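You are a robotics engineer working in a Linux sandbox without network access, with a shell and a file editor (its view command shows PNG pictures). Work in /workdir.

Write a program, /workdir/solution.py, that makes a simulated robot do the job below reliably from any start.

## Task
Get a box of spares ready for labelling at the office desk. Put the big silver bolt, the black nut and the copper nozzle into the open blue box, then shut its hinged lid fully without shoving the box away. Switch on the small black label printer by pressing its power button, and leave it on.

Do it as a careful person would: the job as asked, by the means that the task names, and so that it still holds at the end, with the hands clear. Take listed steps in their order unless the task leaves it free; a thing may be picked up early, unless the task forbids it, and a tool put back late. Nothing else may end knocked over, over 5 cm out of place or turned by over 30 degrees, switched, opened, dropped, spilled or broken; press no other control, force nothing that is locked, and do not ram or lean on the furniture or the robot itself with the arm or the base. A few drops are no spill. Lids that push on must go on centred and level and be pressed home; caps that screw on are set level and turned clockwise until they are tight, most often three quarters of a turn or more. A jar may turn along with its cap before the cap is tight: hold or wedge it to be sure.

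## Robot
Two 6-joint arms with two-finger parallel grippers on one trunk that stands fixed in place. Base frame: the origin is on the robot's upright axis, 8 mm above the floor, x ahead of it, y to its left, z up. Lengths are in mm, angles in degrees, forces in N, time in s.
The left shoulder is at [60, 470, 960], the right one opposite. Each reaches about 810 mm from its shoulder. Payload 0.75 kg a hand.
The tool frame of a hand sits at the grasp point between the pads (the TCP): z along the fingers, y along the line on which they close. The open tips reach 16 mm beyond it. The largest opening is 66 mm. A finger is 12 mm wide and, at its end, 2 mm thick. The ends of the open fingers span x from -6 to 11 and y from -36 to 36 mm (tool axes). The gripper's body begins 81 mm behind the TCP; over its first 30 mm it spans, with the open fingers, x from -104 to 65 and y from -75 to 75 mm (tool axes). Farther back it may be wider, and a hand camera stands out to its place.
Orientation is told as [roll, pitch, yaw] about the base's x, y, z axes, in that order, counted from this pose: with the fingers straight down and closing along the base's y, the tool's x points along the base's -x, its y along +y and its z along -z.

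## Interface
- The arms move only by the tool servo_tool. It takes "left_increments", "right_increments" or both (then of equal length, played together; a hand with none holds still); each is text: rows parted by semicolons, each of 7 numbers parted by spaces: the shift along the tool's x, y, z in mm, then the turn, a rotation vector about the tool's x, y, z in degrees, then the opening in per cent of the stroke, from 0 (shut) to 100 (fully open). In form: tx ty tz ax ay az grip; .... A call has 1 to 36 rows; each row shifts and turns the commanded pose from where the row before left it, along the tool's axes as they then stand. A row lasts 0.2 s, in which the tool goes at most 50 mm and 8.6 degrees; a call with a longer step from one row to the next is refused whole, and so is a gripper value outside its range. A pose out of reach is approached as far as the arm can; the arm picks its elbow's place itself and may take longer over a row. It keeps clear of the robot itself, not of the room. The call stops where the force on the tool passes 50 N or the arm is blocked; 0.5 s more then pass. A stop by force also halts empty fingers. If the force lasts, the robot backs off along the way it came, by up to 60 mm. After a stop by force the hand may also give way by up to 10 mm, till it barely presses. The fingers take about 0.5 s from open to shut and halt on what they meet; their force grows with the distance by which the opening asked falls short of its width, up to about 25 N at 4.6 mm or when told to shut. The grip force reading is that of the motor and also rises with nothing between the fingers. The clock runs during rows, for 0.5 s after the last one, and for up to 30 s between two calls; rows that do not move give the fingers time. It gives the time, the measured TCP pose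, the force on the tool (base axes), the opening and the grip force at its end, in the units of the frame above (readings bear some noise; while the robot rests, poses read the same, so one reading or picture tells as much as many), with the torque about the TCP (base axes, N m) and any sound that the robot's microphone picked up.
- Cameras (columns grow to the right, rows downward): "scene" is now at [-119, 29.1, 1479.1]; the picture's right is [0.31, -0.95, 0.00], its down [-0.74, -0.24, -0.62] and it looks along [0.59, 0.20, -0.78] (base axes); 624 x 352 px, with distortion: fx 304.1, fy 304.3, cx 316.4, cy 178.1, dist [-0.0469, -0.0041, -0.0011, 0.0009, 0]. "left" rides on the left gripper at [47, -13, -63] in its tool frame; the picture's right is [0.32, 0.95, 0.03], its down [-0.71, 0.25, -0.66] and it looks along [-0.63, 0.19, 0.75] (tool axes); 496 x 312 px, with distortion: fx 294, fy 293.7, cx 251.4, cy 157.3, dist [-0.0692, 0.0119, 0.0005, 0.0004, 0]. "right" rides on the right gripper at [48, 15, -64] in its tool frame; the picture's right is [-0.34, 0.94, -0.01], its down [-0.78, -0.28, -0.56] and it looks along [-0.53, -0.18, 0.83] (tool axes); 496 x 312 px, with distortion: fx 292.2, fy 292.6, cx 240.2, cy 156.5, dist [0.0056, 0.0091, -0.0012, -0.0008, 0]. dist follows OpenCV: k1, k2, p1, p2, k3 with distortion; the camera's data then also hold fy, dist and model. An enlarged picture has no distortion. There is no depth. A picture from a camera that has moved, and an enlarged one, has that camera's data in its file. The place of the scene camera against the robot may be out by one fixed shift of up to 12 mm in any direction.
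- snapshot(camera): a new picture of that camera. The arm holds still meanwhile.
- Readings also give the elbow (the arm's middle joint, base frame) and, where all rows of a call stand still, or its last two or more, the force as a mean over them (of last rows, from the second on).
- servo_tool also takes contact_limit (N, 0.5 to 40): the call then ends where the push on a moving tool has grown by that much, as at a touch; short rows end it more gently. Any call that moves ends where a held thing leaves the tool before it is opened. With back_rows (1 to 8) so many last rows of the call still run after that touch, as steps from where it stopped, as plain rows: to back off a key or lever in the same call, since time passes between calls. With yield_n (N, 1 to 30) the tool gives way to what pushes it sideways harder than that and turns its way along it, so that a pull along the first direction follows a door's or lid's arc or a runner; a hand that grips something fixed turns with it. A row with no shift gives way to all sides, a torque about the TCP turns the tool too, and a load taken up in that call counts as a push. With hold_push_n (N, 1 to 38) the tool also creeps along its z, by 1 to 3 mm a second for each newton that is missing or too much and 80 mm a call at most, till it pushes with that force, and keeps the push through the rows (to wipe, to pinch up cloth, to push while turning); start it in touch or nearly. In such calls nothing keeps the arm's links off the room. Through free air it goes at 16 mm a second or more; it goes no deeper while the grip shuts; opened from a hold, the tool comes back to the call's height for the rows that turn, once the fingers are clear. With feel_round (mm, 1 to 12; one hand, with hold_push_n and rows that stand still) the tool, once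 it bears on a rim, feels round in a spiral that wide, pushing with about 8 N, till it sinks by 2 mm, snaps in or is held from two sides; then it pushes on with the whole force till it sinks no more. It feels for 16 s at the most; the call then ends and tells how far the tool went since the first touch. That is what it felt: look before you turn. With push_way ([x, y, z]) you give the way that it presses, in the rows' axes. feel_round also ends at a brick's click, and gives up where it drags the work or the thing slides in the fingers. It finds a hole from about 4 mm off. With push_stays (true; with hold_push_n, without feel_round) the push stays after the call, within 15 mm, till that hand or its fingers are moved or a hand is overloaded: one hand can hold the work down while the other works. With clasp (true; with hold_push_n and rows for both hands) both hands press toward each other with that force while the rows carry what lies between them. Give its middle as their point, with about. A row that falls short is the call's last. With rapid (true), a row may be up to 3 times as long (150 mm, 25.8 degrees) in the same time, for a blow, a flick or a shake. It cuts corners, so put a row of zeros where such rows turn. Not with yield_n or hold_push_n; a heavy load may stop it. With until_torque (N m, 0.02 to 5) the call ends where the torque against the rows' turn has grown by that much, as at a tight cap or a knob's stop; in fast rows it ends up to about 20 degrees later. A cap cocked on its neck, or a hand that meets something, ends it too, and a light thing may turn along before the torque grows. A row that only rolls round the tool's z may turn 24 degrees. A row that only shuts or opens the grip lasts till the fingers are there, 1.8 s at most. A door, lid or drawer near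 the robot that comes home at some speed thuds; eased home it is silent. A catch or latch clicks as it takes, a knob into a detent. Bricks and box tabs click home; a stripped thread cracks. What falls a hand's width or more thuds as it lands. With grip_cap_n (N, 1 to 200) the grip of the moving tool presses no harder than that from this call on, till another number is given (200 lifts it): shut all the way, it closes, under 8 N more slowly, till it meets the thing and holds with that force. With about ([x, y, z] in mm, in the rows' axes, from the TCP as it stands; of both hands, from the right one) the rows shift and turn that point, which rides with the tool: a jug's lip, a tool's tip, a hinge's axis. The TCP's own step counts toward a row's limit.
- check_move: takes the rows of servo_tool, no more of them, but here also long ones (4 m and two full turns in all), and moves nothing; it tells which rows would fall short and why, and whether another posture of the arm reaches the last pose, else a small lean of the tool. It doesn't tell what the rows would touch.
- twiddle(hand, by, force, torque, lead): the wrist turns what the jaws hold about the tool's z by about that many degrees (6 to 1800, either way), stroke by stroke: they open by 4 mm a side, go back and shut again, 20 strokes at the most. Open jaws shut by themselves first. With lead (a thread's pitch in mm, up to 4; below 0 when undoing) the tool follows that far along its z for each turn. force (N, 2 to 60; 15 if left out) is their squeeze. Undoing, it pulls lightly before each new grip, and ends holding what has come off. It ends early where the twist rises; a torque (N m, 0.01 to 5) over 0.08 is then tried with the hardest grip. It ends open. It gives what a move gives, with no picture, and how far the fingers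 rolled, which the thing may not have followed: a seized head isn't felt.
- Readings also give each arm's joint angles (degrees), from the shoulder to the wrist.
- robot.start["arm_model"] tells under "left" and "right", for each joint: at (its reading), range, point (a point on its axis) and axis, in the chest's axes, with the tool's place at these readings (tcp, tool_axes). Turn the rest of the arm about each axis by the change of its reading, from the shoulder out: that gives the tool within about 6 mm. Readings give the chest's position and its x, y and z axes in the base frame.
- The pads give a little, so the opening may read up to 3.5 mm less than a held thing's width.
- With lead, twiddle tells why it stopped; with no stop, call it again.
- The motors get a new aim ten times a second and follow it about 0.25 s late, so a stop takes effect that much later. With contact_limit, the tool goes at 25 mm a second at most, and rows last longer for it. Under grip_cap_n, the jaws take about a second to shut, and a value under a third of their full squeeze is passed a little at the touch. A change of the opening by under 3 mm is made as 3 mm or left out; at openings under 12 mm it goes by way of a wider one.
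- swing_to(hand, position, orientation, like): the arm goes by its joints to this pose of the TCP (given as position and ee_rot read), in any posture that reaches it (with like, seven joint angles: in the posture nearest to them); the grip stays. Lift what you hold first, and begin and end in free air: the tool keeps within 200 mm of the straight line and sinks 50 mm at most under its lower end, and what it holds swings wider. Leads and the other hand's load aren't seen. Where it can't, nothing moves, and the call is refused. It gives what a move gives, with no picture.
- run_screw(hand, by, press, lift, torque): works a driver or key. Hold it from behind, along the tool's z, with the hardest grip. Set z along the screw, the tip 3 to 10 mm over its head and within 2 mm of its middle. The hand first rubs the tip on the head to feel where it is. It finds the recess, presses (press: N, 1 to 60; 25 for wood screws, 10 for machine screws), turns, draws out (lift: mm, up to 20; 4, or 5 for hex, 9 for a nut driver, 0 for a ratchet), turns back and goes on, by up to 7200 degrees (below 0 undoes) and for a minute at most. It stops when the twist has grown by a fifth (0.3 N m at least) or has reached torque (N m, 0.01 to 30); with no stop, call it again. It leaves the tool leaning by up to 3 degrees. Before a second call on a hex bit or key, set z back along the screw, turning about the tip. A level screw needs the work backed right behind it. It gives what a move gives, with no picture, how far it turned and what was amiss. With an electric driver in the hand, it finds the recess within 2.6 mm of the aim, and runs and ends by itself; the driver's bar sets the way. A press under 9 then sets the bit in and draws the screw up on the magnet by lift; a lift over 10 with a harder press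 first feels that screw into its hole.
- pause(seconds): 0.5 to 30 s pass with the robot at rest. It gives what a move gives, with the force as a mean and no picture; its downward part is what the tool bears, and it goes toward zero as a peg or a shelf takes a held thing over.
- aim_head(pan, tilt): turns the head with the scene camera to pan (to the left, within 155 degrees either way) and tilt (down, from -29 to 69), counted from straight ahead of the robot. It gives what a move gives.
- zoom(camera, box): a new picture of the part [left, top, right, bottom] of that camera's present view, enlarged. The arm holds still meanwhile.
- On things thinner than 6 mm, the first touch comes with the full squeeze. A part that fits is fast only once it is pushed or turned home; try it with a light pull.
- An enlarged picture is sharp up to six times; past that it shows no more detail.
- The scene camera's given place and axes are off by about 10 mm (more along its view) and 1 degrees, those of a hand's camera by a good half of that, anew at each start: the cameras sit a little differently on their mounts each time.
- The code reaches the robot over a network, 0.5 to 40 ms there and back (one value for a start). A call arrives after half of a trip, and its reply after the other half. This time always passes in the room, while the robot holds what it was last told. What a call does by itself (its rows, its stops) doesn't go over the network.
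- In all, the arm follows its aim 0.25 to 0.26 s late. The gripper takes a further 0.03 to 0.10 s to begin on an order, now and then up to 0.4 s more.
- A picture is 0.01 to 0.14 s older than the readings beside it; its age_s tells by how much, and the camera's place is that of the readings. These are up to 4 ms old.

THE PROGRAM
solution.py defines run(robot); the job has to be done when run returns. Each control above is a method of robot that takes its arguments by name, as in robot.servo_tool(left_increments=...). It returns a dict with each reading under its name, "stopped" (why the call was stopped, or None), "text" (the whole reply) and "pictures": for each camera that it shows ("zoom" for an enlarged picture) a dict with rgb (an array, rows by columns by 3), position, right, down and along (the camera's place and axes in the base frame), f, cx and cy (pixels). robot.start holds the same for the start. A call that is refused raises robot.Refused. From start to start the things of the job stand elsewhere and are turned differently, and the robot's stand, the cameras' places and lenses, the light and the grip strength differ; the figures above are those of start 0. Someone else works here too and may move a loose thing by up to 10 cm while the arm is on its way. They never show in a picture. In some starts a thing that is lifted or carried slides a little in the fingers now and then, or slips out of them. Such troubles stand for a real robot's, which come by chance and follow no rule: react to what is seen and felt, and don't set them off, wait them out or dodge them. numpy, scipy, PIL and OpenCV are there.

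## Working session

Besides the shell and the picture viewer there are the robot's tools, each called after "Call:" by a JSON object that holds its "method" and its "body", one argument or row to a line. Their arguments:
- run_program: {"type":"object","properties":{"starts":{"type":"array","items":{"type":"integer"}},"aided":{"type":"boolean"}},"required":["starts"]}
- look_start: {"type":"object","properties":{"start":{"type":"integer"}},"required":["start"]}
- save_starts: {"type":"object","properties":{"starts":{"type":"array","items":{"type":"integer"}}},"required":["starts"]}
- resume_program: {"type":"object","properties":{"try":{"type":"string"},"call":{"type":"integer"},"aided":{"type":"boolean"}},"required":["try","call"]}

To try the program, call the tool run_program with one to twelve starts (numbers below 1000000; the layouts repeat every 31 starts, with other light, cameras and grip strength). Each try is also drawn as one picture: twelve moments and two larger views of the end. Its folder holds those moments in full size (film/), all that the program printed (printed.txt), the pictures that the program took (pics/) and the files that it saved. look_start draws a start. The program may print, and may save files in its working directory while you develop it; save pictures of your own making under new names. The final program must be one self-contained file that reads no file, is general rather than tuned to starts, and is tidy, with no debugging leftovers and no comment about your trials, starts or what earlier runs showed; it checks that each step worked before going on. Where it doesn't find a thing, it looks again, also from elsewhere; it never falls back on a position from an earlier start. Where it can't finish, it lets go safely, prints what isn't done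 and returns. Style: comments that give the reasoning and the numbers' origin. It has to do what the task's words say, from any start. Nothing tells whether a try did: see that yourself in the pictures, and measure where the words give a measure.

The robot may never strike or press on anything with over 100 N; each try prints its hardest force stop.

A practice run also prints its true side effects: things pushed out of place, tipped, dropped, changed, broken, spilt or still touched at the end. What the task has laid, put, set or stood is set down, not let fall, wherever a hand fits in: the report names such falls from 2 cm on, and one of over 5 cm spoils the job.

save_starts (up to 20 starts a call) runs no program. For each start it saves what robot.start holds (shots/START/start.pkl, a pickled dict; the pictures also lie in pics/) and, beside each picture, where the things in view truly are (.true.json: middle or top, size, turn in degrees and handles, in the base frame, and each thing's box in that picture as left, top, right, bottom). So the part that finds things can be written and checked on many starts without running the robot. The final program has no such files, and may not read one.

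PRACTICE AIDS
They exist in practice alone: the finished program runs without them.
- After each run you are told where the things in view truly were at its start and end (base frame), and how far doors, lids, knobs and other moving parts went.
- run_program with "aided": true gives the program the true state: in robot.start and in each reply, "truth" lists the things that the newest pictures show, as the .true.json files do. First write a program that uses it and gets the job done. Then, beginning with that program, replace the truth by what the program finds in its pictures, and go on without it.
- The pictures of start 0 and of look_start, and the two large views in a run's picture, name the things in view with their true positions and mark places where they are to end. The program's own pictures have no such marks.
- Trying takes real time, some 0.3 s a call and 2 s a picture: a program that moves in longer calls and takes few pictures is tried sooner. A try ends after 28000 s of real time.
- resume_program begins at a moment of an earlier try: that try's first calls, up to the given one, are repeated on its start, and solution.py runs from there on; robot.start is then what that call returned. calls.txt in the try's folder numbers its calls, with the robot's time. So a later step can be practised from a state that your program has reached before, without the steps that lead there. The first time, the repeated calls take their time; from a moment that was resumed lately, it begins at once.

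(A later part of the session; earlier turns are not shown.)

View /workdir/dev/m.png

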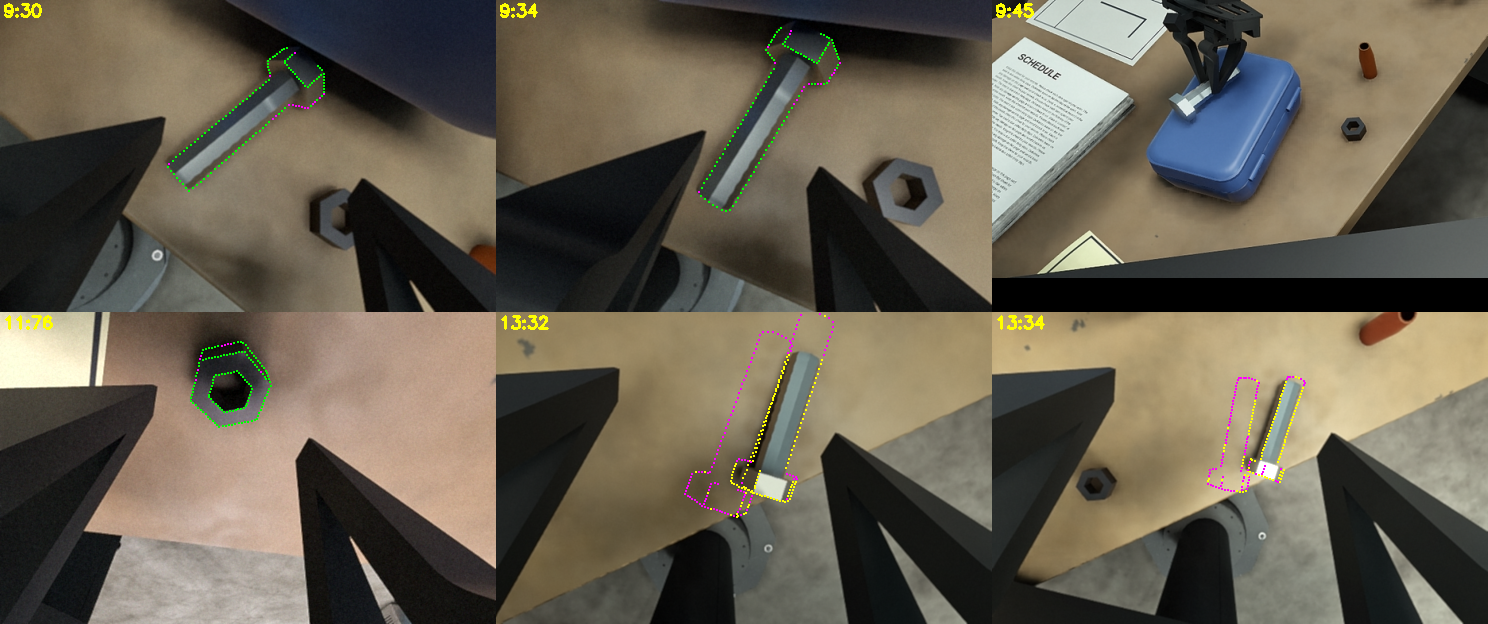

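```bash
cd /workdir && ls && wc -l src/*.py && cat mk.sh && cat src/a_head.py src/b_kin.py src/c_shapes.py
```

```text
dev
mk.sh
pics
runs
shots
solution.py
src
start0
    26 src/a_head.py
   133 src/b_kin.py
   206 src/c_shapes.py
   340 src/d_vision.py
   300 src/e_world.py
   178 src/f_arm.py
   197 src/g_room.py
   266 src/h_plans.py
   189 src/i_scout.py
   225 src/j_job.py
  2060 total
#!/bin/bash
cd /workdir; cat src/[a-y]_*.py > solution.py; [ "$1" = final ] || cat dev/zdebug.py >> solution.py; python -m py_compile solution.py; rm -rf __pycache__; wc -l solution.py
"""Pack bolt, nut and nozzle into the blue box, shut its lid and switch the label printer on.

The arms and cameras are some degrees off, so nothing is taken from a single picture. Each thing
has a simple 3-D shape whose outline is fitted to pictures, and all outlines together give the
things' places, the desk's height and the errors of the arms and cameras. Moves are chosen from
many candidates by reach and clearance, and each step is checked by grip, sound or picture.

Lengths are in mm, angles in degrees, forces in N.
"""
import itertools
import types

import cv2
import numpy as np
from scipy.linalg import block_diag, eigvalsh
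from scipy.sparse.csgraph import dijkstra
from scipy.spatial.transform import Rotation

UP = np.array([0.0, 0.0, 1.0])
HANDS = ("left", "right")


class Setback(Exception):
    """A step did not work. The hand is safe, and the step may be tried again."""


# ---------------------------------------------------------------------------- geometry

def turn(axis, degrees):
    """Rotation matrices about the x (0), y (1) or z (2) axis, one for each angle given."""
    angle = np.radians(degrees)
    i, j = (axis + 1) % 3, (axis + 2) % 3
    matrix = np.zeros(np.shape(angle) + (3, 3))
    matrix[..., axis, axis] = 1
    matrix[..., i, i] = matrix[..., j, j] = np.cos(angle)
    matrix[..., j, i] = np.sin(angle)
    matrix[..., i, j] = -matrix[..., j, i]
    return matrix


def rotation(vector):
    """Rotation matrix of a rotation vector in degrees."""
    return cv2.Rodrigues(np.radians(np.asarray(vector, float)))[0]


def length(vectors):
    return np.linalg.norm(vectors, axis=-1)


def unit(vectors):
    return vectors / np.maximum(length(vectors), 1e-9)[..., None]


def wrap(degrees):
    return (degrees + 180) % 360 - 180


def bearing(vector):
    return np.degrees(np.arctan2(vector[..., 1], vector[..., 0]))


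def grid(*ranges):
    """All combinations of the values, as one array for each range."""
    return [values.ravel().astype(float) for values in np.meshgrid(*ranges, indexing="ij")]


def tool_axes(yaw, pitch=0.0, lean=0.0):
    """Axes of a tool that points down, then is pitched about its closing line, leant and turned."""
    return turn(2, yaw) @ turn(0, lean) @ turn(1, pitch) @ np.diag([-1.0, 1.0, -1.0])


# ---------------------------------------------------------------------------- the arms

# Link lengths and joint ranges as arm_model gives them, without its third joint, which is fixed.
# The left arm counts its three roll joints the other way round.
SENSE = {"left": -1.0, "right": 1.0}
SHOULDER = {"left": np.array([60.0, 470.0, 960.0]), "right": np.array([60.0, -470.0, 960.0])}
UPPER_ARM, FOREARM, WRIST_TO_TCP, UPPER_ARM_CRANK = 305.85, 300.0, 200.0, 11.23
# The ranges keep a margin for the joints' errors. The elbow stays bent by 32 degrees at least:
# on a straighter arm, friction alone reads as nearly the 50 N that stop a call.
JOINT_LOW = np.array([-170.0, -95.0, 32.0, -168.0, -98.0, -165.0])
JOINT_HIGH = np.array([170.0, 66.0, 168.0, 168.0, 120.0, 165.0])
FULL_OPENING = 66.0
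TIP = np.array([2.5, 0.0, 16.0])  # middle of the fingers' ends, in tool axes
TIP_HALF_WIDTH = 5.5


def nearer_hands(point):
    return sorted(HANDS, key=lambda hand: length(point - SHOULDER[hand]))


def forward(hand, joints):
    """TCP, tool axes and elbow for joint angles (..., 6)."""
    q = np.moveaxis(np.asarray(joints, float), -1, 0)
    sense = SENSE[hand]
    waist = turn(2, sense * q[0])
    elbow = SHOULDER[hand] + (waist @ turn(1, q[1] + UPPER_ARM_CRANK))[..., 2] * UPPER_ARM
    forearm = waist @ turn(1, q[1] + q[2])
    axes = forearm @ turn(2, sense * q[3]) @ turn(1, q[4]) @ turn(2, sense * q[5])
    return elbow + forearm[..., 2] * FOREARM + axes[..., 2] * WRIST_TO_TCP, axes, elbow


def inverse(hand, tcp, axes, near=None):
    """Joint angles (elbow up) for tool poses; NaN where a pose is out of reach.

    Of the wrist's two solutions it gives the one nearer to `near`, else the less rolled one.
    """
    sense = SENSE[hand]
    wrist = tcp - axes[..., 2] * WRIST_TO_TCP - SHOULDER[hand]
    span = length(wrist)

    def corner(side, opposite):
        cosine = (side ** 2 + span ** 2 - opposite ** 2) / (2 * side * span)
        return np.degrees(np.arccos(np.where(np.abs(cosine) <= 1, cosine, np.nan)))

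    waist = bearing(wrist)
    slope = np.degrees(np.arctan2(length(wrist[..., :2]), wrist[..., 2]))
    shoulder = slope - corner(UPPER_ARM, FOREARM) - UPPER_ARM_CRANK
    forearm = slope + corner(FOREARM, UPPER_ARM)
    rest = np.swapaxes(turn(2, waist) @ turn(1, forearm), -1, -2) @ axes
    roll = sense * bearing(rest[..., 2])
    bend = np.degrees(np.arccos(np.clip(rest[..., 2, 2], -1, 1)))
    twist = sense * np.degrees(np.arctan2(rest[..., 2, 1], -rest[..., 2, 0]))
    flip = np.abs(wrap(roll - (0.0 if near is None else near[..., 3]))) > 90
    return np.stack([sense * waist, shoulder, forearm - shoulder, wrap(roll + 180 * flip),
                     np.where(flip, -bend, bend), wrap(twist + 180 * flip)], axis=-1)


def strain(joints):
    """Cost of a posture: it rises near full stretch and a straight wrist, inf out of range."""
    allowed = np.all((joints >= JOINT_LOW) & (joints <= JOINT_HIGH), axis=-1)
    cost = (0.5 * np.maximum(58 - joints[..., 2], 0) + 0.5 * np.maximum(joints[..., 2] - 145, 0)
            + 0.8 * np.maximum(22 - np.abs(joints[..., 4]), 0)
            + 0.3 * np.maximum(np.abs(joints[..., 5]) - 150, 0))
    return np.where(allowed, cost, np.inf)


def weight_moments(joints):
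    """Rough moments (N m) of the arm's own weight about its joints; only two of them matter."""
    upper = np.sin(np.radians(joints[..., 1] + UPPER_ARM_CRANK))
    fore = np.sin(np.radians(joints[..., 1] + joints[..., 2]))
    moments = np.zeros(np.shape(joints))
    moments[..., 2] = 5.0 * fore
    moments[..., 1] = 7.2 * upper + 5.0 * fore
    return moments


def motor_lag(joints, heading):
    """How far the command must lead joints that move in the sense `heading` (+1 or -1 each).

    The motors are springs that bear weight and friction. The figures come from comparing
    commands with readings: a lowering shoulder tracks, a rising one trails by up to 3 degrees.
    """
    moments = weight_moments(joints)
    friction = np.array([0.15, 0.47, 0.42, 0.18, 0.25, 0.15]) + [0, 0.09, 0, 0, 0, 0] * np.abs(moments)
    droop = np.array([0, 0.1, 0, 0, 0, 0]) + [0, 0.15, 0.1, 0, 0, 0] * moments
    return heading * friction - droop


# ---------------------------------------------------------------------------- the things' shapes
#
# A shape is a few convex solids in the thing's own axes, with the origin on the desk. The
# measures come from fitting these solids to enlarged pictures; `size` scales them (all over,
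# and in length alone), since the things vary by some percent. A solid's tint is the mix of red,
# green and blue that is higher inside its outline than outside; shiny solids have none.

DARK, LIGHT, SHINY = np.full(3, -0.58), np.full(3, 0.58), np.zeros(3)
BLUE, COPPER = np.array([-0.8, -0.1, 0.9]), np.array([0.75, -1.0, -0.2])


def ring(radius, height, corners=16):
    """A regular polygon with a side facing x."""
    angles = (np.arange(corners) + 0.5) * 2 * np.pi / corners
    return np.stack([radius * np.cos(angles), radius * np.sin(angles), np.full(corners, height)], -1)


def prism(radius, bottom, top, corners=16):
    return np.vstack([ring(radius, bottom, corners), ring(radius, top, corners)])


def rounded_solid(half_length, half_width, radius, layers, blunting):
    """Rounded rectangles at each (inset, height); the corners' radius shrinks with the inset."""
    solid = []
    for inset, height in layers:
        points = ring(radius - blunting * inset, height, 20)
        straight = np.array([half_length, half_width]) - radius - (1 - blunting) * inset
        points[:, :2] += np.sign(points[:, :2]) * straight
        solid.append(points)
    return np.vstack(solid)


def block(low, high):
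    """An upright block between two corners, as (middle, axes, half sizes)."""
    low, high = np.array(low, float), np.array(high, float)
    return (low + high) / 2, np.eye(3), (high - low) / 2


def moved_blocks(blocks, axes, origin, scale=1.0):
    return [(origin + axes @ middle * scale, axes @ own, half * scale) for middle, own, half in blocks]


def ramp(values, zero, one):
    return np.clip((values - zero) / (one - zero), 0, 1)


class Shape:
    """Each kind also gives its `span`, the `height` of its middle, `tints`, `solids`, `likeness`."""
    joined = 1       # so many of the first solids share one outline; the rest are details on it
    period = 360     # the turn after which it looks the same again
    looseness = 0.4  # mm by which its true outline may differ from these solids'
    size_spread = (0.06, 0.001)

    def shows(self, index, points, eye):
        """Which points of a solid's outline can be seen from `eye`, in the thing's axes."""
        return np.full(len(points), True)

    def blocks(self, size, lid):
        return [block(solid.min(0), solid.max(0)) for solid in self.solids(size, lid)[:self.joined]]


class Box(Shape):
    """The hinge runs along x on the +y side; the lid's own axes start from the hinge."""
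    tints, joined, span, height, looseness = (BLUE, BLUE), 2, 230.0, 60.0, 0.6
    HALF_LENGTH, HALF_WIDTH, RIM, FLOOR = 105.5, 69.5, 42.0, 3.6
    HINGE, LID_WIDTH, LID_DEPTH = np.array([0.0, 71.0, 44.3]), 141.5, 28.7
    HEADROOM = 63.0  # from floor to shut lid, less 3.5 mm for the error in a part's measured height

    def solids(self, size, lid):
        outline = self.HALF_LENGTH, self.HALF_WIDTH, 26
        tray = rounded_solid(*outline, [(9, 0), (6.7, 7), (0, self.RIM)], 0.4)
        cover = rounded_solid(*outline, [(0.4, 0.6), (3.5, 23.6), (11.2, self.LID_DEPTH)], 0.4)
        cover[:, 1] += self.HALF_WIDTH - self.LID_WIDTH
        return [tray * size[0], (cover @ turn(0, lid) + self.HINGE) * size[0]]

    def shows(self, index, points, eye):
        """Latch and hinge stand out from the plain outline."""
        return (np.abs(points[:, 0]) > 38) & (length((points - self.HINGE)[:, 1:]) > 10)

    def blocks(self, size, lid):
        """The four walls, then the lid and its latch."""
        x, y, z, front = self.HALF_LENGTH, self.HALF_WIDTH, self.RIM + 1, -self.LID_WIDTH
        walls = [block((-x, -y, 0), (6 - x, y, z)), block((x - 6, -y, 0), (x, y, z)),
                 block((-x, -y - 2, 0), (x, 6 - y, z)), block((-x, y - 6, 0), (x, y + 4, z + 3))]
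        cover = [block((-x, front, 0), (x, 0, self.LID_DEPTH)), block((-35, front - 6, 0), (35, front, 10))]
        return moved_blocks(walls + moved_blocks(cover, turn(0, -lid), self.HINGE), np.eye(3), 0, size[0])

    def likeness(self, view):
        return view.blueness


class Printer(Shape):
    """The body, and on its front (-y) the power button and the label that sticks out."""
    tints, span, height, looseness = (DARK, LIGHT, LIGHT), 190.0, 65.0, 0.6
    size_spread = (0.006, 0.001)
    FRONT, BUTTON, LAMP = -84.8, np.array([35.2, -88.9, 83.8]), np.array([35.2, -85.5, 101.0])

    def solids(self, size, lid):
        edge = [(18.8 * (1 - np.cos(a)), 18.8 * (1 - np.sin(a))) for a in np.radians([10, 45, 80])]
        layers = [(inset, z) for inset, drop in edge for z in (13 + drop, 129.7 - drop)]
        button = prism(7.1, 0, 4) @ turn(0, 90.0) + self.BUTTON
        label = np.array([(x, y, z) for x in (-33, 33) for y, z in ((self.FRONT, 56.5), (-105.5, 47.2))])
        return [solid * size[0] for solid in (rounded_solid(64.1, 84.8, 18.8, layers, 1), button, label)]

    def shows(self, index, points, eye):
        """The lower edges are lost in the printer's shadow."""
        if index == 0:
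            return points[:, 2] > 27
        return np.full(len(points), eye[1] < self.FRONT - 0.08 * length(eye))

    def blocks(self, size, lid):
        body, _, label = self.solids(size, lid)
        return [block(body.min(0) * [1, 1, 0], body.max(0)), block(label.min(0), label.max(0))]

    def likeness(self, view):
        dull = np.minimum(view.greyness, ramp(view.brightness, 0.95, 0.7))
        return np.maximum(ramp(view.brightness, 0.5, 0.3), dull) * (1 - view.blueness)


class Part(Shape):
    """A small part, built round its own axis z. It stands on its -z end, or lies along x."""
    slope = 0.0            # of its axis as it lies
    grip_places = (0.0,)   # on its axis; it balances at the first
    leans = (-24, -12, 0, 12, 24)  # of the fingers' closing line against the desk
    periods = (60, 360)    # standing, lying

    def __init__(self, standing):
        self.standing, self.period = standing, self.periods[not standing]
        self.posture = np.eye(3) if standing else turn(1, -90 - self.slope)
        self.height = self.middle(np.ones(2))[2]

    def own_solids(self, size):
        return [solid * [1, 1, size[1]] * size[0] for solid in self.pieces]

    def sized_balls(self, size):
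        """Balls (x, y, z, radius) that fill the part, in its own axes."""
        return self.balls * [1, 1, size[1], 1] * size[0]

    def middle(self, size):
        return -UP * (np.vstack(self.own_solids(size)) @ self.posture[2]).min()

    def solids(self, size, lid):
        return [solid @ self.posture.T + self.middle(size) for solid in self.own_solids(size)]

    def shows(self, index, points, eye):
        """A flat detail on an end shows only from that side."""
        end = self.pieces[index][:, 2]
        facing = np.sign(end[0]) * unit(eye - self.height * UP) @ self.posture[:, 2]
        return np.full(len(points), np.ptp(end) > 0 or facing > 0.25)

    def closing_yaws(self):
        """Turns of the tool against the part at which the fingers close squarely on it."""
        return np.arange(0, 360, 10 if self.standing else 180)


class Nut(Part):
    """A six-sided body, and on each face its rim and its hole."""
    tints, span, width, periods = (SHINY,) * 5, 36.0, 28.6, (60, 180)
    pieces = [prism(16.5, -7.6, 7.6, 6)] + [ring(radius, z, 6) for radius in (16.5, 9) for z in (-7.6, 7.6)]
    balls, leans = np.c_[ring(9, 0, 6), np.full(6, 8.0)], (-10, 0, 10)

    def closing_yaws(self):
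        return 90 + np.arange(0, 360, self.period)

    def likeness(self, view):
        dull = view.greyness * ramp(view.brightness, 1.45, 1.25)  # glare makes it light grey
        return np.maximum(dull, ramp(view.brightness, 0.55, 0.3)) * (1 - view.blueness)


class Bolt(Part):
    """Head, shank, and the head's upper flat."""
    tints, joined, span, width, looseness = (SHINY,) * 3, 2, 70.0, 18.0, 0.7
    slope, grip_places = 4.3, (-9.5, 6.0, 22.0, 38.0, -22.0)
    pieces = prism(17.6, -46, -33.2, 6), prism(9, -33.2, 46.3), prism(17.6, -46, -33.2, 6)[[0, 5, 6, 11]]
    balls = np.array([(0, 0, -36, 17.5)] + [(0, 0, z, 10) for z in range(-20, 41, 12)])

    def likeness(self, view):
        """Only its upper facets are grey; the others mirror the desk."""
        dull = np.maximum(view.greyness, 0.5 * ramp(view.brightness, 0.8, 0.5))
        return dull * (1 - view.blueness)


class Nozzle(Part):
    """A tube, and the dark bore at each end, which tells a standing one from a lying one."""
    tints, span, width, periods = (COPPER, DARK, DARK), 50.0, 22.0, (1, 360)
    size_spread, grip_places = (0.07, 0.08), (0.0, 9.0)
    pieces = np.vstack([prism(11, -30, 8), ring(8.3, 30)]), ring(6.3, 30), ring(9, -30)
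    balls = np.array([(0, 0, z, 12) for z in range(-22, 23, 11)])

    def likeness(self, view):
        return view.redness


class Fingers(Shape):
    """Both fingers in tool axes, as wedges; here `lid` is the opening."""
    tints, joined, span, looseness = (DARK, DARK), 2, 60.0, 0.15
    WEDGE = np.array([(x, y, 16) for x in (-2.2, 7.8) for y in (0.3, 1.7)]
                     + [(x, y, -48.4) for x in (-25, 20.7) for y in (6.5, 30.1)])

    def solids(self, size, lid):
        return [(self.WEDGE + [0, lid / 2, 0]) * [1, side, 1] for side in (-1, 1)]

    def shows(self, index, points, eye):
        return points[:, 2] > -25
```

```bash
cd /workdir && cat src/d_vision.py src/e_world.py
```

```text
# ---------------------------------------------------------------------------- pictures

def blocked(blocks, eye, points):
    """Whether any of the blocks lies between the eye and each point."""
    ways = np.float32(points - eye)
    starts = np.float32(eye if np.ndim(eye) == 1 else np.broadcast_to(eye, ways.shape)).reshape(-1, 3)
    hit = np.zeros(ways.size // 3, bool)
    for middle, axes, half in blocks:
        start = np.float32(axes.T @ (starts - middle).T)
        pace = 1 / (np.float32(axes.T) @ ways.reshape(-1, 3).T + np.float32(1e-12))
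        spread = np.abs(np.float32(half)[:, None] * pace)
        hit |= np.maximum((-start * pace - spread).max(0), 0) < np.minimum((spread - start * pace).min(0), 1)
    return hit.reshape(ways.shape[:-1])


def paint(canvas, pixels, value):
    """Fill the convex hull of the pixels."""
    hull = cv2.convexHull(np.round(16 * np.clip(pixels, -9000, 9000)).astype(np.int32))
    cv2.fillConvexPoly(canvas, hull, value, shift=4)


def edge_grain(picture):
    """Squared gradients at twice their angle, so that edges of either sign point the same way."""
    dx, dy = (np.atleast_3d(cv2.Sobel(picture, -1, i, 1 - i, scale=1 / 8)) for i in (1, 0))
    return np.dstack([(dx * dx - dy * dy).sum(-1), 2 * (dx * dy).sum(-1)])


def arm_errors(terms, joints):
    """True less read joint angles: an offset for each joint, and sag of shoulder and elbow."""
    return terms[..., :6] + terms[..., 6:] @ np.eye(6)[1:3] * weight_moments(joints)


class View:
    """An enlarged (so undistorted) picture, with the place that its camera is said to have."""

    def __init__(self, camera, picture, readings=None):
        self.camera, self.readings = camera, readings
        self.rgb = cv2.GaussianBlur(picture["rgb"].astype(np.float32), (0, 0), 0.7)
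        self.size = np.array(self.rgb.shape[1::-1])
        self.focal, self.centre = picture["f"], np.array([picture["cx"], picture["cy"]])
        self.eye = np.array(picture["position"], float)
        self.axes = Rotation.from_matrix(
            np.array([picture[key] for key in ("right", "down", "along")], float).T).as_matrix()
        self.unhidden = np.ones(self.rgb.shape[:2], np.uint8)
        self.screens = []   # blocks of the robot that may hide things
        self.unknowns = []  # where the world keeps this camera's errors
        if readings is not None:
            tcp, tool, _ = forward(camera, readings)
            self.eye, self.axes = (self.eye - tcp) @ tool, tool.T @ self.axes
        # Thin edges, all counted alike: a shiny part's are faint, and a shadow's strong.
        edges = cv2.Canny(np.uint8(cv2.GaussianBlur(self.rgb, (0, 0), 0.7)), 16, 36, L2gradient=True)
        self.grain = unit(edge_grain(self.rgb)) * (edges[..., None] > 0)
        self._classify()

    def _classify(self):
        """Colour classes from ratios to the desk's brown, which takes out light and colour cast."""
        red, green, blue = np.moveaxis(np.log(cv2.GaussianBlur(self.rgb, (0, 0), 1.0) + 8), -1, 0)
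        warmth, rust, light = red - blue, red - green, self.rgb.mean(-1)
        wood = (warmth > 0.17) & (rust > 0) & (rust < 0.32) & (rust < 0.6 * warmth) & (light > 70)
        if wood.mean() > 0.03:
            desk_warmth, desk_rust, desk_light = (np.median(tone[wood]) for tone in (warmth, rust, light))
        else:
            desk_warmth, desk_rust, desk_light = 0.4, 0.15, 150.0
        self.blueness = np.minimum(ramp(blue - green, 0.14, 0.28), ramp(-warmth, 0.2, 0.45))
        self.greyness = ramp(warmth / desk_warmth, 0.75, 0.4)
        self.brightness = light / desk_light
        # Copper that mirrors the blue box looks dark purple.
        purple = ramp(rust - desk_rust, -0.16, -0.04) * ramp(blue - green, 0.05, 0.2) * ramp(self.brightness, 0.7, 0.5)
        self.redness = np.maximum(ramp(rust - desk_rust, 0.1, 0.22), purple)
        self.greenness = green - (red + blue) / 2
        desk = (1 - self.greyness) * ramp(self.brightness, 0.15, 0.3) * ramp(self.brightness, 1.5, 1.3)
        self.bareness = np.maximum(desk, self.blueness)  # what a part may lie on

    def mounted(self, errors):
        """The camera's place and axes on its mount, given its lasting and its passing errors."""
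        shift, tilt = np.split(errors[..., :6] + errors[..., 6:12], 2, axis=-1)
        return (self.eye + shift @ self.axes.T,
                self.axes @ turn(0, tilt[..., 0]) @ turn(1, tilt[..., 1]) @ turn(2, tilt[..., 2]))

    def pose(self, errors):
        """The same in the base frame; for a hand's camera the arm's errors follow those twelve."""
        eye, axes = self.mounted(errors)
        if self.readings is None:
            return eye, axes
        tcp, tool, _ = forward(self.camera, self.readings + arm_errors(errors[..., 12:], self.readings))
        return tcp + (tool @ eye[..., None])[..., 0], tool @ axes

    def project(self, points, eye, axes):
        """Pixels and depths of points (..., n, 3)."""
        local = (points - eye[..., None, :]) @ axes
        return self.centre + self.focal * local[..., :2] / np.maximum(local[..., 2:], 4), local[..., 2]

    def cast(self, pixels, eye, axes, level):
        """Where the rays of pixels meet a level, or else a point far out on them."""
        rays = np.insert((pixels - self.centre) / self.focal, 2, 1, axis=-1) @ axes.T
        return eye + rays * (level - eye[2]) / np.minimum(rays[..., 2:], -0.05)

    def in_sight(self, pixels, margin=2):
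        within = np.all((pixels >= margin) & (pixels <= self.size - 1 - margin), axis=-1)
        column, row = np.moveaxis(np.where(within[..., None], pixels + 0.5, 0).astype(int), -1, 0)
        return within & (self.unhidden[row, column] > 0)


# A sighting's values: the thing's place (x, y, lift over the desk, yaw, lid), the pixels by which
# blur swells its outline, its two sizes, the desk's height, and then the camera's errors.
X, Y, LIFT, YAW, LID, SWELL = range(6)
PLACE, SIZE, DESK, CAMERA = slice(0, 5), slice(6, 8), 8, slice(9, None)


class Sighting:
    """One thing in one picture: points of its outline, and the edges that go with them."""

    def __init__(self, view, shape, guess, covariance):
        self.view, self.shape = view, shape
        self.guess, self.values = guess, guess.copy()
        self.precision = np.linalg.inv(covariance)
        self.seen = 0.0    # share of the outline that is in sight
        self.match = 0.0   # share of that which lies on edges
        self.detail = 0.4  # the same for the details alone; middling while none are in sight
        self.worst = 0.0   # the same for the direction of outline that matches least
        self.colour = 0.0  # how well the silhouette covers the thing's colour

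    def _placed(self, points, values):
        """The thing's points and the camera in one frame."""
        if isinstance(self.shape, Fingers):
            return points, *self.view.mounted(values[..., CAMERA])
        origin = values[..., :3] + values[..., DESK, None] * UP
        return points @ turn(2, -values[..., YAW]) + origin[..., None, :], *self.view.pose(values[..., CAMERA])

    def outlines(self):
        return [self.view.project(*self._placed(solid, self.values))[0]
                for solid in self.shape.solids(self.values[SIZE], self.values[LID])[:self.shape.joined]]

    def misses(self, values):
        """Pixels by which the outline lies outside its edges, for values (..., n)."""
        change = values[..., [LID, SIZE.start, SIZE.start + 1]] - self.form
        points = self.points + np.tensordot(change, self.flex, 1)
        pixels = self.view.project(*self._placed(points, values))[0]
        return ((pixels - self.edges) * self.normals).sum(-1) + values[..., SWELL, None]

    def linearised(self, values):
        misses = self.misses(values + 1e-3 * np.eye(len(values) + 1, len(values), -1))
        return misses[0], (misses[1:] - misses[0]).T / 1e-3

    def _trace(self, screens):
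        """Spread points over the outline as it is now thought to be; keep those in sight."""
        shape, view, size, lid = self.shape, self.view, self.values[SIZE], self.values[LID]
        solids = shape.solids(size, lid)
        corners = np.vstack(solids)
        placed, eye, axes = self._placed(corners, self.values)
        pixels = view.project(placed, eye, axes)[0]
        own_eye = (eye - self.values[:3] - self.values[DESK] * UP) @ turn(2, self.values[YAW])
        firsts = np.cumsum([0] + [len(solid) for solid in solids])
        hulls = [first + cv2.convexHull(np.float32(pixels[first:last]), returnPoints=False)[:, 0]
                 for first, last in zip(firsts, firsts[1:])]
        sides = [pixels[np.roll(hull, -1)] - pixels[hull] for hull in hulls]
        outward = [unit(side) @ [[0, -1], [1, 0]] for side in sides]
        mixes, normals, owners = [], [], []
        for index, hull in enumerate(hulls):
            way = np.r_[0, np.cumsum(length(sides[index]))]
            stops = np.interp(np.arange(1, way[-1], np.clip(way[-1] / 80, 3, 8)), way, np.arange(len(way)))
            side, share = stops.astype(int), stops[:, None] % 1
            pick = np.eye(len(corners))
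            mix = pick[hull[side]] * (1 - share) + pick[np.roll(hull, -1)[side]] * share
            keep = shape.shows(index, mix @ corners, own_eye)
            for other in range(shape.joined):
                outside = (((mix @ pixels)[:, None] - pixels[hulls[other]]) * outward[other]).sum(-1).max(-1)
                if other != index:
                    keep &= (outside if index < shape.joined else np.abs(outside)) > 2
            mixes.append(mix[keep])
            normals.append(outward[index][side[keep]])
            owners += [index] * keep.sum()
        mix = np.vstack(mixes)
        pixels, depths = view.project(mix @ placed, eye, axes)
        keep = view.in_sight(pixels) & (depths > 20) & ~blocked(screens, eye, mix @ placed)
        outer = np.less(owners, shape.joined)
        self.seen, mix = keep[outer].sum() / max(outer.sum(), 1), mix[keep]
        self.form, self.points = np.r_[lid, size], mix @ corners
        self.flex = np.array([mix @ (np.vstack(shape.solids(size + step[1:], lid + step[0])) - corners)
                              for step in 1e-3 * np.eye(3)]) / 1e-3
        self.edges, self.normals, self.owners = pixels[keep], np.vstack(normals)[keep], np.array(owners, int)[keep]
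        self.scale = view.focal / depths[keep]  # pixels to the mm
        self.noise = np.hypot(0.4, shape.looseness * self.scale)

    def _snap(self, reach):
        """Move each point along its normal to the best edge within about `reach` mm."""
        reach = np.clip(reach * self.scale, 2.5 * self.noise, 45)
        steps = np.arange(-np.ceil(1.5 * reach.max()) - 2, np.ceil(1.5 * reach.max()) + 3)
        spots = self.edges[:, None] + steps[:, None] * self.normals[:, None]
        aside = 1.5 * self.normals[:, None] @ [[0, -1], [1, 0]]
        lanes = np.array([cv2.remap(self.view.rgb, np.float32(spots + k * aside), None, cv2.INTER_LINEAR,
                                    borderMode=cv2.BORDER_REPLICATE) for k in (-1, 0, 1)])
        fall = -np.gradient(lanes.mean(0), axis=1)
        tints = np.array(self.shape.tints)[self.owners, None]
        strength = np.where(tints.any(-1), (fall * tints).sum(-1), length(fall))
        # Edges that cross the outline at a slant count less; so do strong ones beyond a point.
        strength = (strength - length(lanes[2] - lanes[0]) / 3) * self.view.in_sight(spots, 1)
        before, here, after = strength[:, :-2], strength[:, 1:-1], strength[:, 2:]
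        merit = (np.sqrt(np.maximum(here - 1.5, 0)) * (here >= np.maximum(before, after))
                 * np.exp(-(steps[1:-1] / reach[:, None]) ** 2))
        best = np.arange(len(merit)), merit.argmax(1)
        peak = (after[best] - before[best]) / (4 * here[best] - 2 * (before[best] + after[best]) + 1e-6)
        self.found = merit[best] > 0.1
        self.edges = self.edges + (self.found * (steps[1:-1][best[1]] + peak))[:, None] * self.normals
        return reach

    def fit(self, screens, reach):
        """Pull the outline onto the picture's edges, from up to `reach` mm away."""
        for share in (1, 0.7, 0.45, 0.25, 0.1, 0):
            self._trace(screens)
            if len(self.points) < 12:
                self.seen = self.match = 0.0
                break
            tolerance = self._snap(share * reach)
            misses, slopes = self.linearised(self.values)
            step = np.zeros(len(self.values))
            for width in (2.5, 1.6, 1.2, 1.2):
                trust = self.found * np.maximum(1 - ((misses + slopes @ step) / (width * tolerance)) ** 2, 0) ** 2
                # Neighbouring points err alike, so a whole outline counts as 30 points at most.
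                self.weights = trust / (tolerance / 2.5) ** 2 * min(30 / len(trust), 1)
                step = np.linalg.solve(self.precision + slopes.T * self.weights @ slopes,
                                       self.precision @ (self.guess - self.values) - slopes.T @ (self.weights * misses))
            self.values = self.values + step
            self.match = trust.mean()
            self.worst = eigvalsh(self.normals.T * trust @ self.normals, self.normals.T @ self.normals + np.eye(2))[0]
            if np.sum(self.owners >= self.shape.joined) > 8:
                self.detail = trust[self.owners >= self.shape.joined].mean()
        return self

    @property
    def merit(self):
        match = (0.75 * self.match + 0.25 * self.worst) * min(0.6 + 0.5 * self.seen, 1)
        return match + 0.25 * self.detail + 0.25 * self.colour + 0.03 * min(self.values[LID] + 2, 0)

    @property
    def surprise(self):
        """By how many standard deviations the fit left what was expected."""
        change = self.values - self.guess
        return np.sqrt(change @ self.precision @ change)

    def convinces(self, expected):
        """Clutter reaches a match of 0.65, and along the desk's or a sheet's edges even more.

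        So where the thing is not expected, its colour and its ends have to bear it out. In the
        tray there is no clutter, but a shiny part mirrors the blue and its outline is faint.
        """
        match = self.match - 0.6 * max(0.65 - self.seen, 0)  # the less is seen, the better it must fit
        if self.seen < 0.35 or self.surprise > 5 or self.values[LID] < -5:
            return False
        if self.guess[LIFT] > 0:
            return match > (0.5 if expected else 0.6) and self.worst > 0.45 and self.colour > -0.1
        if expected:
            return match > 0.62 and self.colour > -0.1
        if isinstance(self.shape, Bolt):
            return match > 0.72 and self.worst > 0.6 and self.detail > 0.35
        return match > 0.65 and self.worst > 0.4 and self.detail > 0.35 and self.colour > 0.25 * self.seen


class Silhouettes:
    """Compares a shape's silhouette with the colours and edges of a shrunk picture."""
    SPAN, HALF = 32, 36  # pixels to which the thing is shrunk, and half the side of a template
< truncated lines 262-334 >
...nce the perspective changes, and in finer turns.
        for step in (8, 4):
            chosen = [max(tried(cell, yaw + k * step, 6) for k in (-1, 0, 1)) for _, cell, yaw in chosen]
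        return [(*self.spots[cell][:2], yaw) for score, cell, yaw in sorted(set(chosen), reverse=True)[:6]
                if score > 0.6 * max(chosen)[0]]


# ---------------------------------------------------------------------------- what is where

SHIFTED = 150.0  # how far from its known place a thing may be: moved by 100 mm, and errors


class Thing:
    """A thing of the job, as last sighted."""

    def __init__(self, world, name, shapes):
        self.world, self.name, self.shapes, self.shape = world, name, shapes, shapes[0]
        self.size_unknowns = world.add(np.ones(2), self.shape.size_spread)
        self.place_unknowns = self.sighting = self.last_seen = None
        self.found = self.in_tray = False

    @property
    def place(self):
        return self.world.values[self.place_unknowns]

    @property
    def size(self):
        return self.world.values[self.size_unknowns]

    @property
    def origin(self):
        return self.place[:3] + self.world.desk * UP

    @property
    def axes(self):
        return turn(2, self.place[YAW])

    def locate(self, shape, place_unknowns):
        self.shape, self.place_unknowns, self.found = shape, place_unknowns, True
        self.in_tray = isinstance(shape, Part) and self.world.in_tray(self.origin)

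    def suppose(self, shape, place):
        """Note where the hand has put it, until a picture tells better."""
        self.locate(shape, self.world.add(place, np.full(5, 30.0)))

    def forget(self):
        if self.found:
            self.last_seen, self.found, self.in_tray = self.origin, False, False

    def corners(self):
        return np.vstack(self.shape.solids(self.size, self.place[LID])) @ self.axes.T + self.origin

    def blocks(self, lid=None):
        own = self.shape.blocks(self.size, self.place[LID] if lid is None else lid)
        return moved_blocks(own, self.axes, self.origin)


class World:
    """The least-squares estimate of all unknowns from all sightings so far."""

    def __init__(self):
        self.values, self.guesses, self.spreads = np.zeros((3, 0))
        self.covariance = np.zeros((0, 0))
        self.sightings, self.ties = [], []
        self.sites = []  # all places where things have been seen: there is desk between them
        self.finger_sightings = dict.fromkeys(HANDS, 0)
        self.desk_unknown = self.add([750.0], [25.0])  # an office desk's usual height
        self.mounts = {hand: self.add(np.zeros(6), [4, 4, 8, 0.6, 0.6, 0.6]) for hand in HANDS}
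        self.mounts["scene"] = self.add(np.zeros(6), [11, 11, 15, 0.85, 0.85, 0.85])
        # Joint offsets grow toward the wrist; the last two are sags in degrees per N m.
        self.arm_terms = {hand: self.add([0, 0, 0, 0, 0, 0, 0.04, 0.06],
                                         [0.9, 0.9, 0.9, 2.2, 2.2, 2.5, 0.05, 0.1]) for hand in HANDS}
        self.turn_head()
        self.box = Thing(self, "box", [Box()])
        self.printer = Thing(self, "printer", [Printer()])
        self.parts = [Thing(self, "bolt", [Bolt(False)]), Thing(self, "nut", [Nut(True), Nut(False)]), Thing(self, "nozzle", [Nozzle(True), Nozzle(False)])]
        self.things = [self.box, self.printer] + self.parts
        self.fingers = Thing(self, "fingers", [Fingers()])

    def add(self, guesses, spreads):
        """Make new unknowns; gives their indices."""
        first = len(self.values)
        self.values, self.guesses = np.r_[self.values, guesses], np.r_[self.guesses, guesses]
        self.spreads = np.r_[self.spreads, spreads]
        self.covariance = block_diag(self.covariance, np.diag(np.square(spreads)))
        return np.arange(first, len(self.values))

    def turn_head(self):
        """Part of the head camera's error is fixed to the trunk, and so changes with each turn."""
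        self.head_play = self.add(np.zeros(6), np.repeat([4, 0.3], 3))

    @property
    def desk(self):
        return self.values[self.desk_unknown[0]]

    def joint_errors(self, hand, joints):
        return arm_errors(self.values[self.arm_terms[hand]], joints)

    def camera(self, view):
        return view.pose(self.values[view.unknowns])

    def admit(self, view):
        """Give a view its unknowns. Play in the wrist shakes a hand's camera anew each time."""
        if view.camera in HANDS:
            play = self.add(np.zeros(6), np.repeat([0.5, 0.15], 3))
            view.unknowns = np.r_[self.mounts[view.camera], play, self.arm_terms[view.camera]]
        else:
            view.unknowns = np.r_[self.mounts[view.camera], self.head_play]

    def _fingers(self, view, opening):
        return self.sighting(view, self.fingers, self.fingers.shape, [0, 0, 0, 0, opening], np.full(5, 0.3))

    def fit_fingers(self, view, opening):
        """The outline of the open fingers tells how the camera sits on its hand."""
        known = self.finger_sightings[view.camera]
        if opening > FULL_OPENING - 3 and known < 3:
            sighting = self._fingers(view, opening).fit([], 2 if known else 12)
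            if sighting.match > 0.8:
                self.accept(self.fingers, sighting)
                self.finger_sightings[view.camera] += 1

    def mask_fingers(self, view, opening):
        for outline in self._fingers(view, opening).outlines():
            paint(view.unhidden, outline, 0)
        view.unhidden = cv2.erode(view.unhidden, np.ones((11, 11)))

    def blocks(self, but=()):
        return [one for thing in self.things if thing.found and thing not in but for one in thing.blocks()]

    def in_tray(self, point):
        if not self.box.found:
            return False
        x, y, _ = np.abs((point - self.box.origin) @ self.box.axes) / self.box.size[0]
        return x < Box.HALF_LENGTH and y < Box.HALF_WIDTH

    def box_misfit(self, view):
        """The share of blue beside the box and of desk in it; for views that hide its outline."""
        box, (eye, axes) = self.box, self.camera(view)
        pixels = np.transpose(grid(*(range(2, side, 4) for side in view.size)))
        ends = view.cast(pixels, eye, axes, self.desk)
        shown = view.in_sight(pixels) & ~blocked(view.screens, eye, ends)
        column, row = pixels[shown].astype(int).T
        half = np.array([Box.HALF_LENGTH, Box.HALF_WIDTH, Box.RIM / 2]) * box.size[0]
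        both = [(box.origin + half[2] * UP, box.axes, half), box.blocks()[4]]
        core, rind = (blocked([(*where, size + more) for *where, size in both], eye, ends[shown]) for more in (-12, 8))
        blue = view.blueness[row, column] > 0.6
        desk = view.bareness[row, column] - view.blueness[row, column] > 0.8
        return (np.sum(blue & ~rind) + np.sum(desk & core)) / max(np.sum(blue | core), 0.08 * len(pixels))

    def sighting(self, view, thing, shape, place, spread):
        """A sighting to be fitted, of a thing that is thought to be at `place`."""
        shared = np.r_[thing.size_unknowns, self.desk_unknown, view.unknowns]
        covariance = block_diag(np.diag(np.square(np.r_[spread, 0.3])), self.covariance[np.ix_(shared, shared)])
        return Sighting(view, shape, np.r_[place, 0, self.values[shared]], covariance)

    def accept(self, thing, sighting):
        """Take a sighting in. It has a place of its own, tied to the last unless the thing moved."""
        own = self.add(sighting.guess[:6], np.diag(sighting.precision)[:6] ** -0.5)
        unknowns = np.r_[own, thing.size_unknowns, self.desk_unknown, sighting.view.unknowns]
        self.values[unknowns] = sighting.values
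        self.sightings.append((sighting, unknowns))
        thing.sighting = sighting
        last, new = thing.place_unknowns, own[PLACE]
        untouched = thing.found and thing.shape is sighting.shape
        self.solve()
        thing.locate(sighting.shape, new)
        if thing is self.fingers:
            return
        stayed = untouched and self._tie(last, new, sighting.shape)
        if thing is self.box and last is not None and not stayed:
            self._move_contents(self.values[last], self.values[new])
        if all(length(thing.origin - site) > 40 for site in self.sites):
            self.sites.append(thing.origin)

    def _tie(self, last, new, shape):
        step = np.zeros((5, len(self.values)))
        step[range(5), new], step[range(5), last] = 1, -1
        change = step @ self.values
        whole_turns = np.zeros(5)
        period = min(shape.period, 180)  # a thing taken back to front has not moved either
        whole_turns[YAW] = np.round(change[YAW] / period) * period
        change -= whole_turns
        slack = np.array([0.4, 0.4, 0.4, 60 / shape.span, 0.3]) * (4 if isinstance(shape, Bolt) else 1)
        if change @ np.linalg.solve(step @ self.covariance @ step.T + np.diag(slack ** 2), change) < 30:
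            self.ties.append((last, new, whole_turns, slack))
            self.solve()
            return True
        return False

    def _move_contents(self, last, new):
        """What lies in the box goes along with it."""
        twist = wrap(2 * (new[YAW] - last[YAW])) / 2
        for part in self.parts:
            if part.in_tray:
                spot = new[:3] + turn(2, twist) @ (part.place[:3] - last[:3])
                part.suppose(part.shape, np.r_[spot, part.place[YAW] + twist, 0])

    def solve(self):
        for _ in range(6):
            normal = np.diag(self.spreads ** -2.0)
            pull = normal @ (self.guesses - self.values)
            for sighting, unknowns in self.sightings:
                misses, slopes = sighting.linearised(self.values[unknowns])
                # Sound sightings leave 5 to 20 here; one at odds with the rest counts less.
                weights = sighting.weights * min(40 / (sighting.weights @ misses ** 2), 1)
                normal[np.ix_(unknowns, unknowns)] += slopes.T * weights @ slopes
                pull[unknowns] -= slopes.T @ (weights * misses)
            for last, new, whole_turns, slack in self.ties:
                change = self.values[new] - self.values[last] - whole_turns
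                weights = slack ** -2.0
                both = np.r_[last, new]
                normal[np.ix_(both, both)] += np.kron([[1, -1], [-1, 1]], np.diag(weights))
                pull[both] += np.r_[weights * change, -weights * change]
            self.covariance = np.linalg.inv(normal)
            step = self.covariance @ pull
            self.values = self.values + step
            if step @ pull < 0.5:
                break


class Search:
    """Looks for a thing, lying one way up, in one picture."""
    JOGS = np.array([(0.14, 0, 0), (0, 0.05, -5), (0, 0.06, 0)])  # spans along x and y, degrees

    def __init__(self, world, view, thing, shape, about):
        self.world, self.view, self.thing, self.shape = world, view, thing, shape
        self.screens = view.screens + world.blocks(but=[thing])
        self.silhouettes = Silhouettes(view, *world.camera(view), shape, about, self.screens)

    def fitted(self, x, y, yaw, lid):
        boxed = isinstance(self.shape, Part) and self.world.in_tray(np.array([x, y, 0]))
        sighting = self.world.sighting(self.view, self.thing, self.shape, [x, y, Box.FLOOR * boxed, yaw, lid],
                                       [100, 100, 1.5 if boxed else 0.4, 30, 10])
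        sighting.fit(self.screens, 0.04 * self.shape.span + 1)
        sighting.colour = self.silhouettes.colour_score(sighting.outlines())
        return sighting

    def jogged(self, sighting, along, across, twist):
        """The better of a sighting and a new fit from a little aside."""
        yaw, lid = sighting.values[[YAW, LID]]
        x, y, _ = sighting.values[:3] + turn(2, yaw) @ [along, across, 0] * self.shape.span
        return max(sighting, self.fitted(x, y, yaw + twist, lid), key=lambda one: one.merit)

    def polished(self, sighting):
        """A middling fit may cling to a facet or a shadow: jog it while that helps."""
        for _ in range(3):
            before = sighting.merit
            for jog in np.r_[self.JOGS, -self.JOGS]:
                if 0.4 < sighting.match < 0.87:
                    sighting = self.jogged(sighting, *jog)
            if sighting.merit < before + 0.03:
                break
        return sighting

    def candidates(self, allowed, lid):
        solids = self.shape.solids(self.thing.size, lid)[:self.shape.joined]
        found = [self.fitted(*start, lid) for start in self.silhouettes.search(solids, allowed)]
        found.sort(key=lambda sighting: -sighting.merit)
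        best = [self.polished(self.jogged(sighting, 0, 0, 180)) for sighting in found[:2]]
        return best + [self.fitted(*one.values[[X, Y, YAW, LID]] + [0, 0, 180, 0]) for one in best] + found[2:]


def candidates(world, view, thing, about, within):
    """Whatever looks like the thing within some distance of a spot on the desk, best first."""
    if thing is not world.box:
        lids = [0.0]
    elif thing.found:
        lids = [thing.place[LID]]
    else:
        lids = [105.0, 70.0] if thing.last_seen is None else [105.0, 70.0, 35.0, 2.0]
    found = [sighting for shape in thing.shapes for lid in lids
             for sighting in Search(world, view, thing, shape, about).candidates(
                 lambda spots: length((spots - about)[..., :2]) < within, lid)]

    def rank(sighting):
        """In doubt, a thing is as it was, and the printer faces whoever sits at the desk."""
        yaw = sighting.values[YAW]
        if thing is world.printer:
            spot = np.r_[sighting.values[:2], world.desk]
            likely = abs(wrap(yaw + 90 - bearing(spot - SHOULDER[nearer_hands(spot)[0]]))) < 90
        else:
            likely = thing.sighting is not None and abs(wrap(yaw - thing.sighting.values[YAW])) < 45
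        return sighting.merit + (0.06 + 0.07 * likely) * (sighting.shape is thing.shape)

    found.sort(key=rank, reverse=True)
    return [one for k, one in enumerate(found)
            if all(length((one.values - better.values)[:2]) > one.shape.span / 2 for better in found[:k])]


def confirm(world, view, thing):
    """Take in a thing if the picture shows it where it was. Gives the sighting in any case."""
    search = Search(world, view, thing, thing.shape, thing.origin)
    sighting = search.polished(search.fitted(*thing.place[[X, Y, YAW, LID]]))
    if sighting.convinces(expected=length((sighting.values[:3] - thing.place[:3])[:2]) < 6):
        world.accept(thing, sighting)
    return sighting


def discover(world, view, thing, about, within):
    """Take in a thing if the picture shows it near a spot. Tells whether it does."""
    for sighting in candidates(world, view, thing, about, within)[:3]:
        if sighting.convinces(expected=False):
            world.accept(thing, sighting)
            return True
    return False
```

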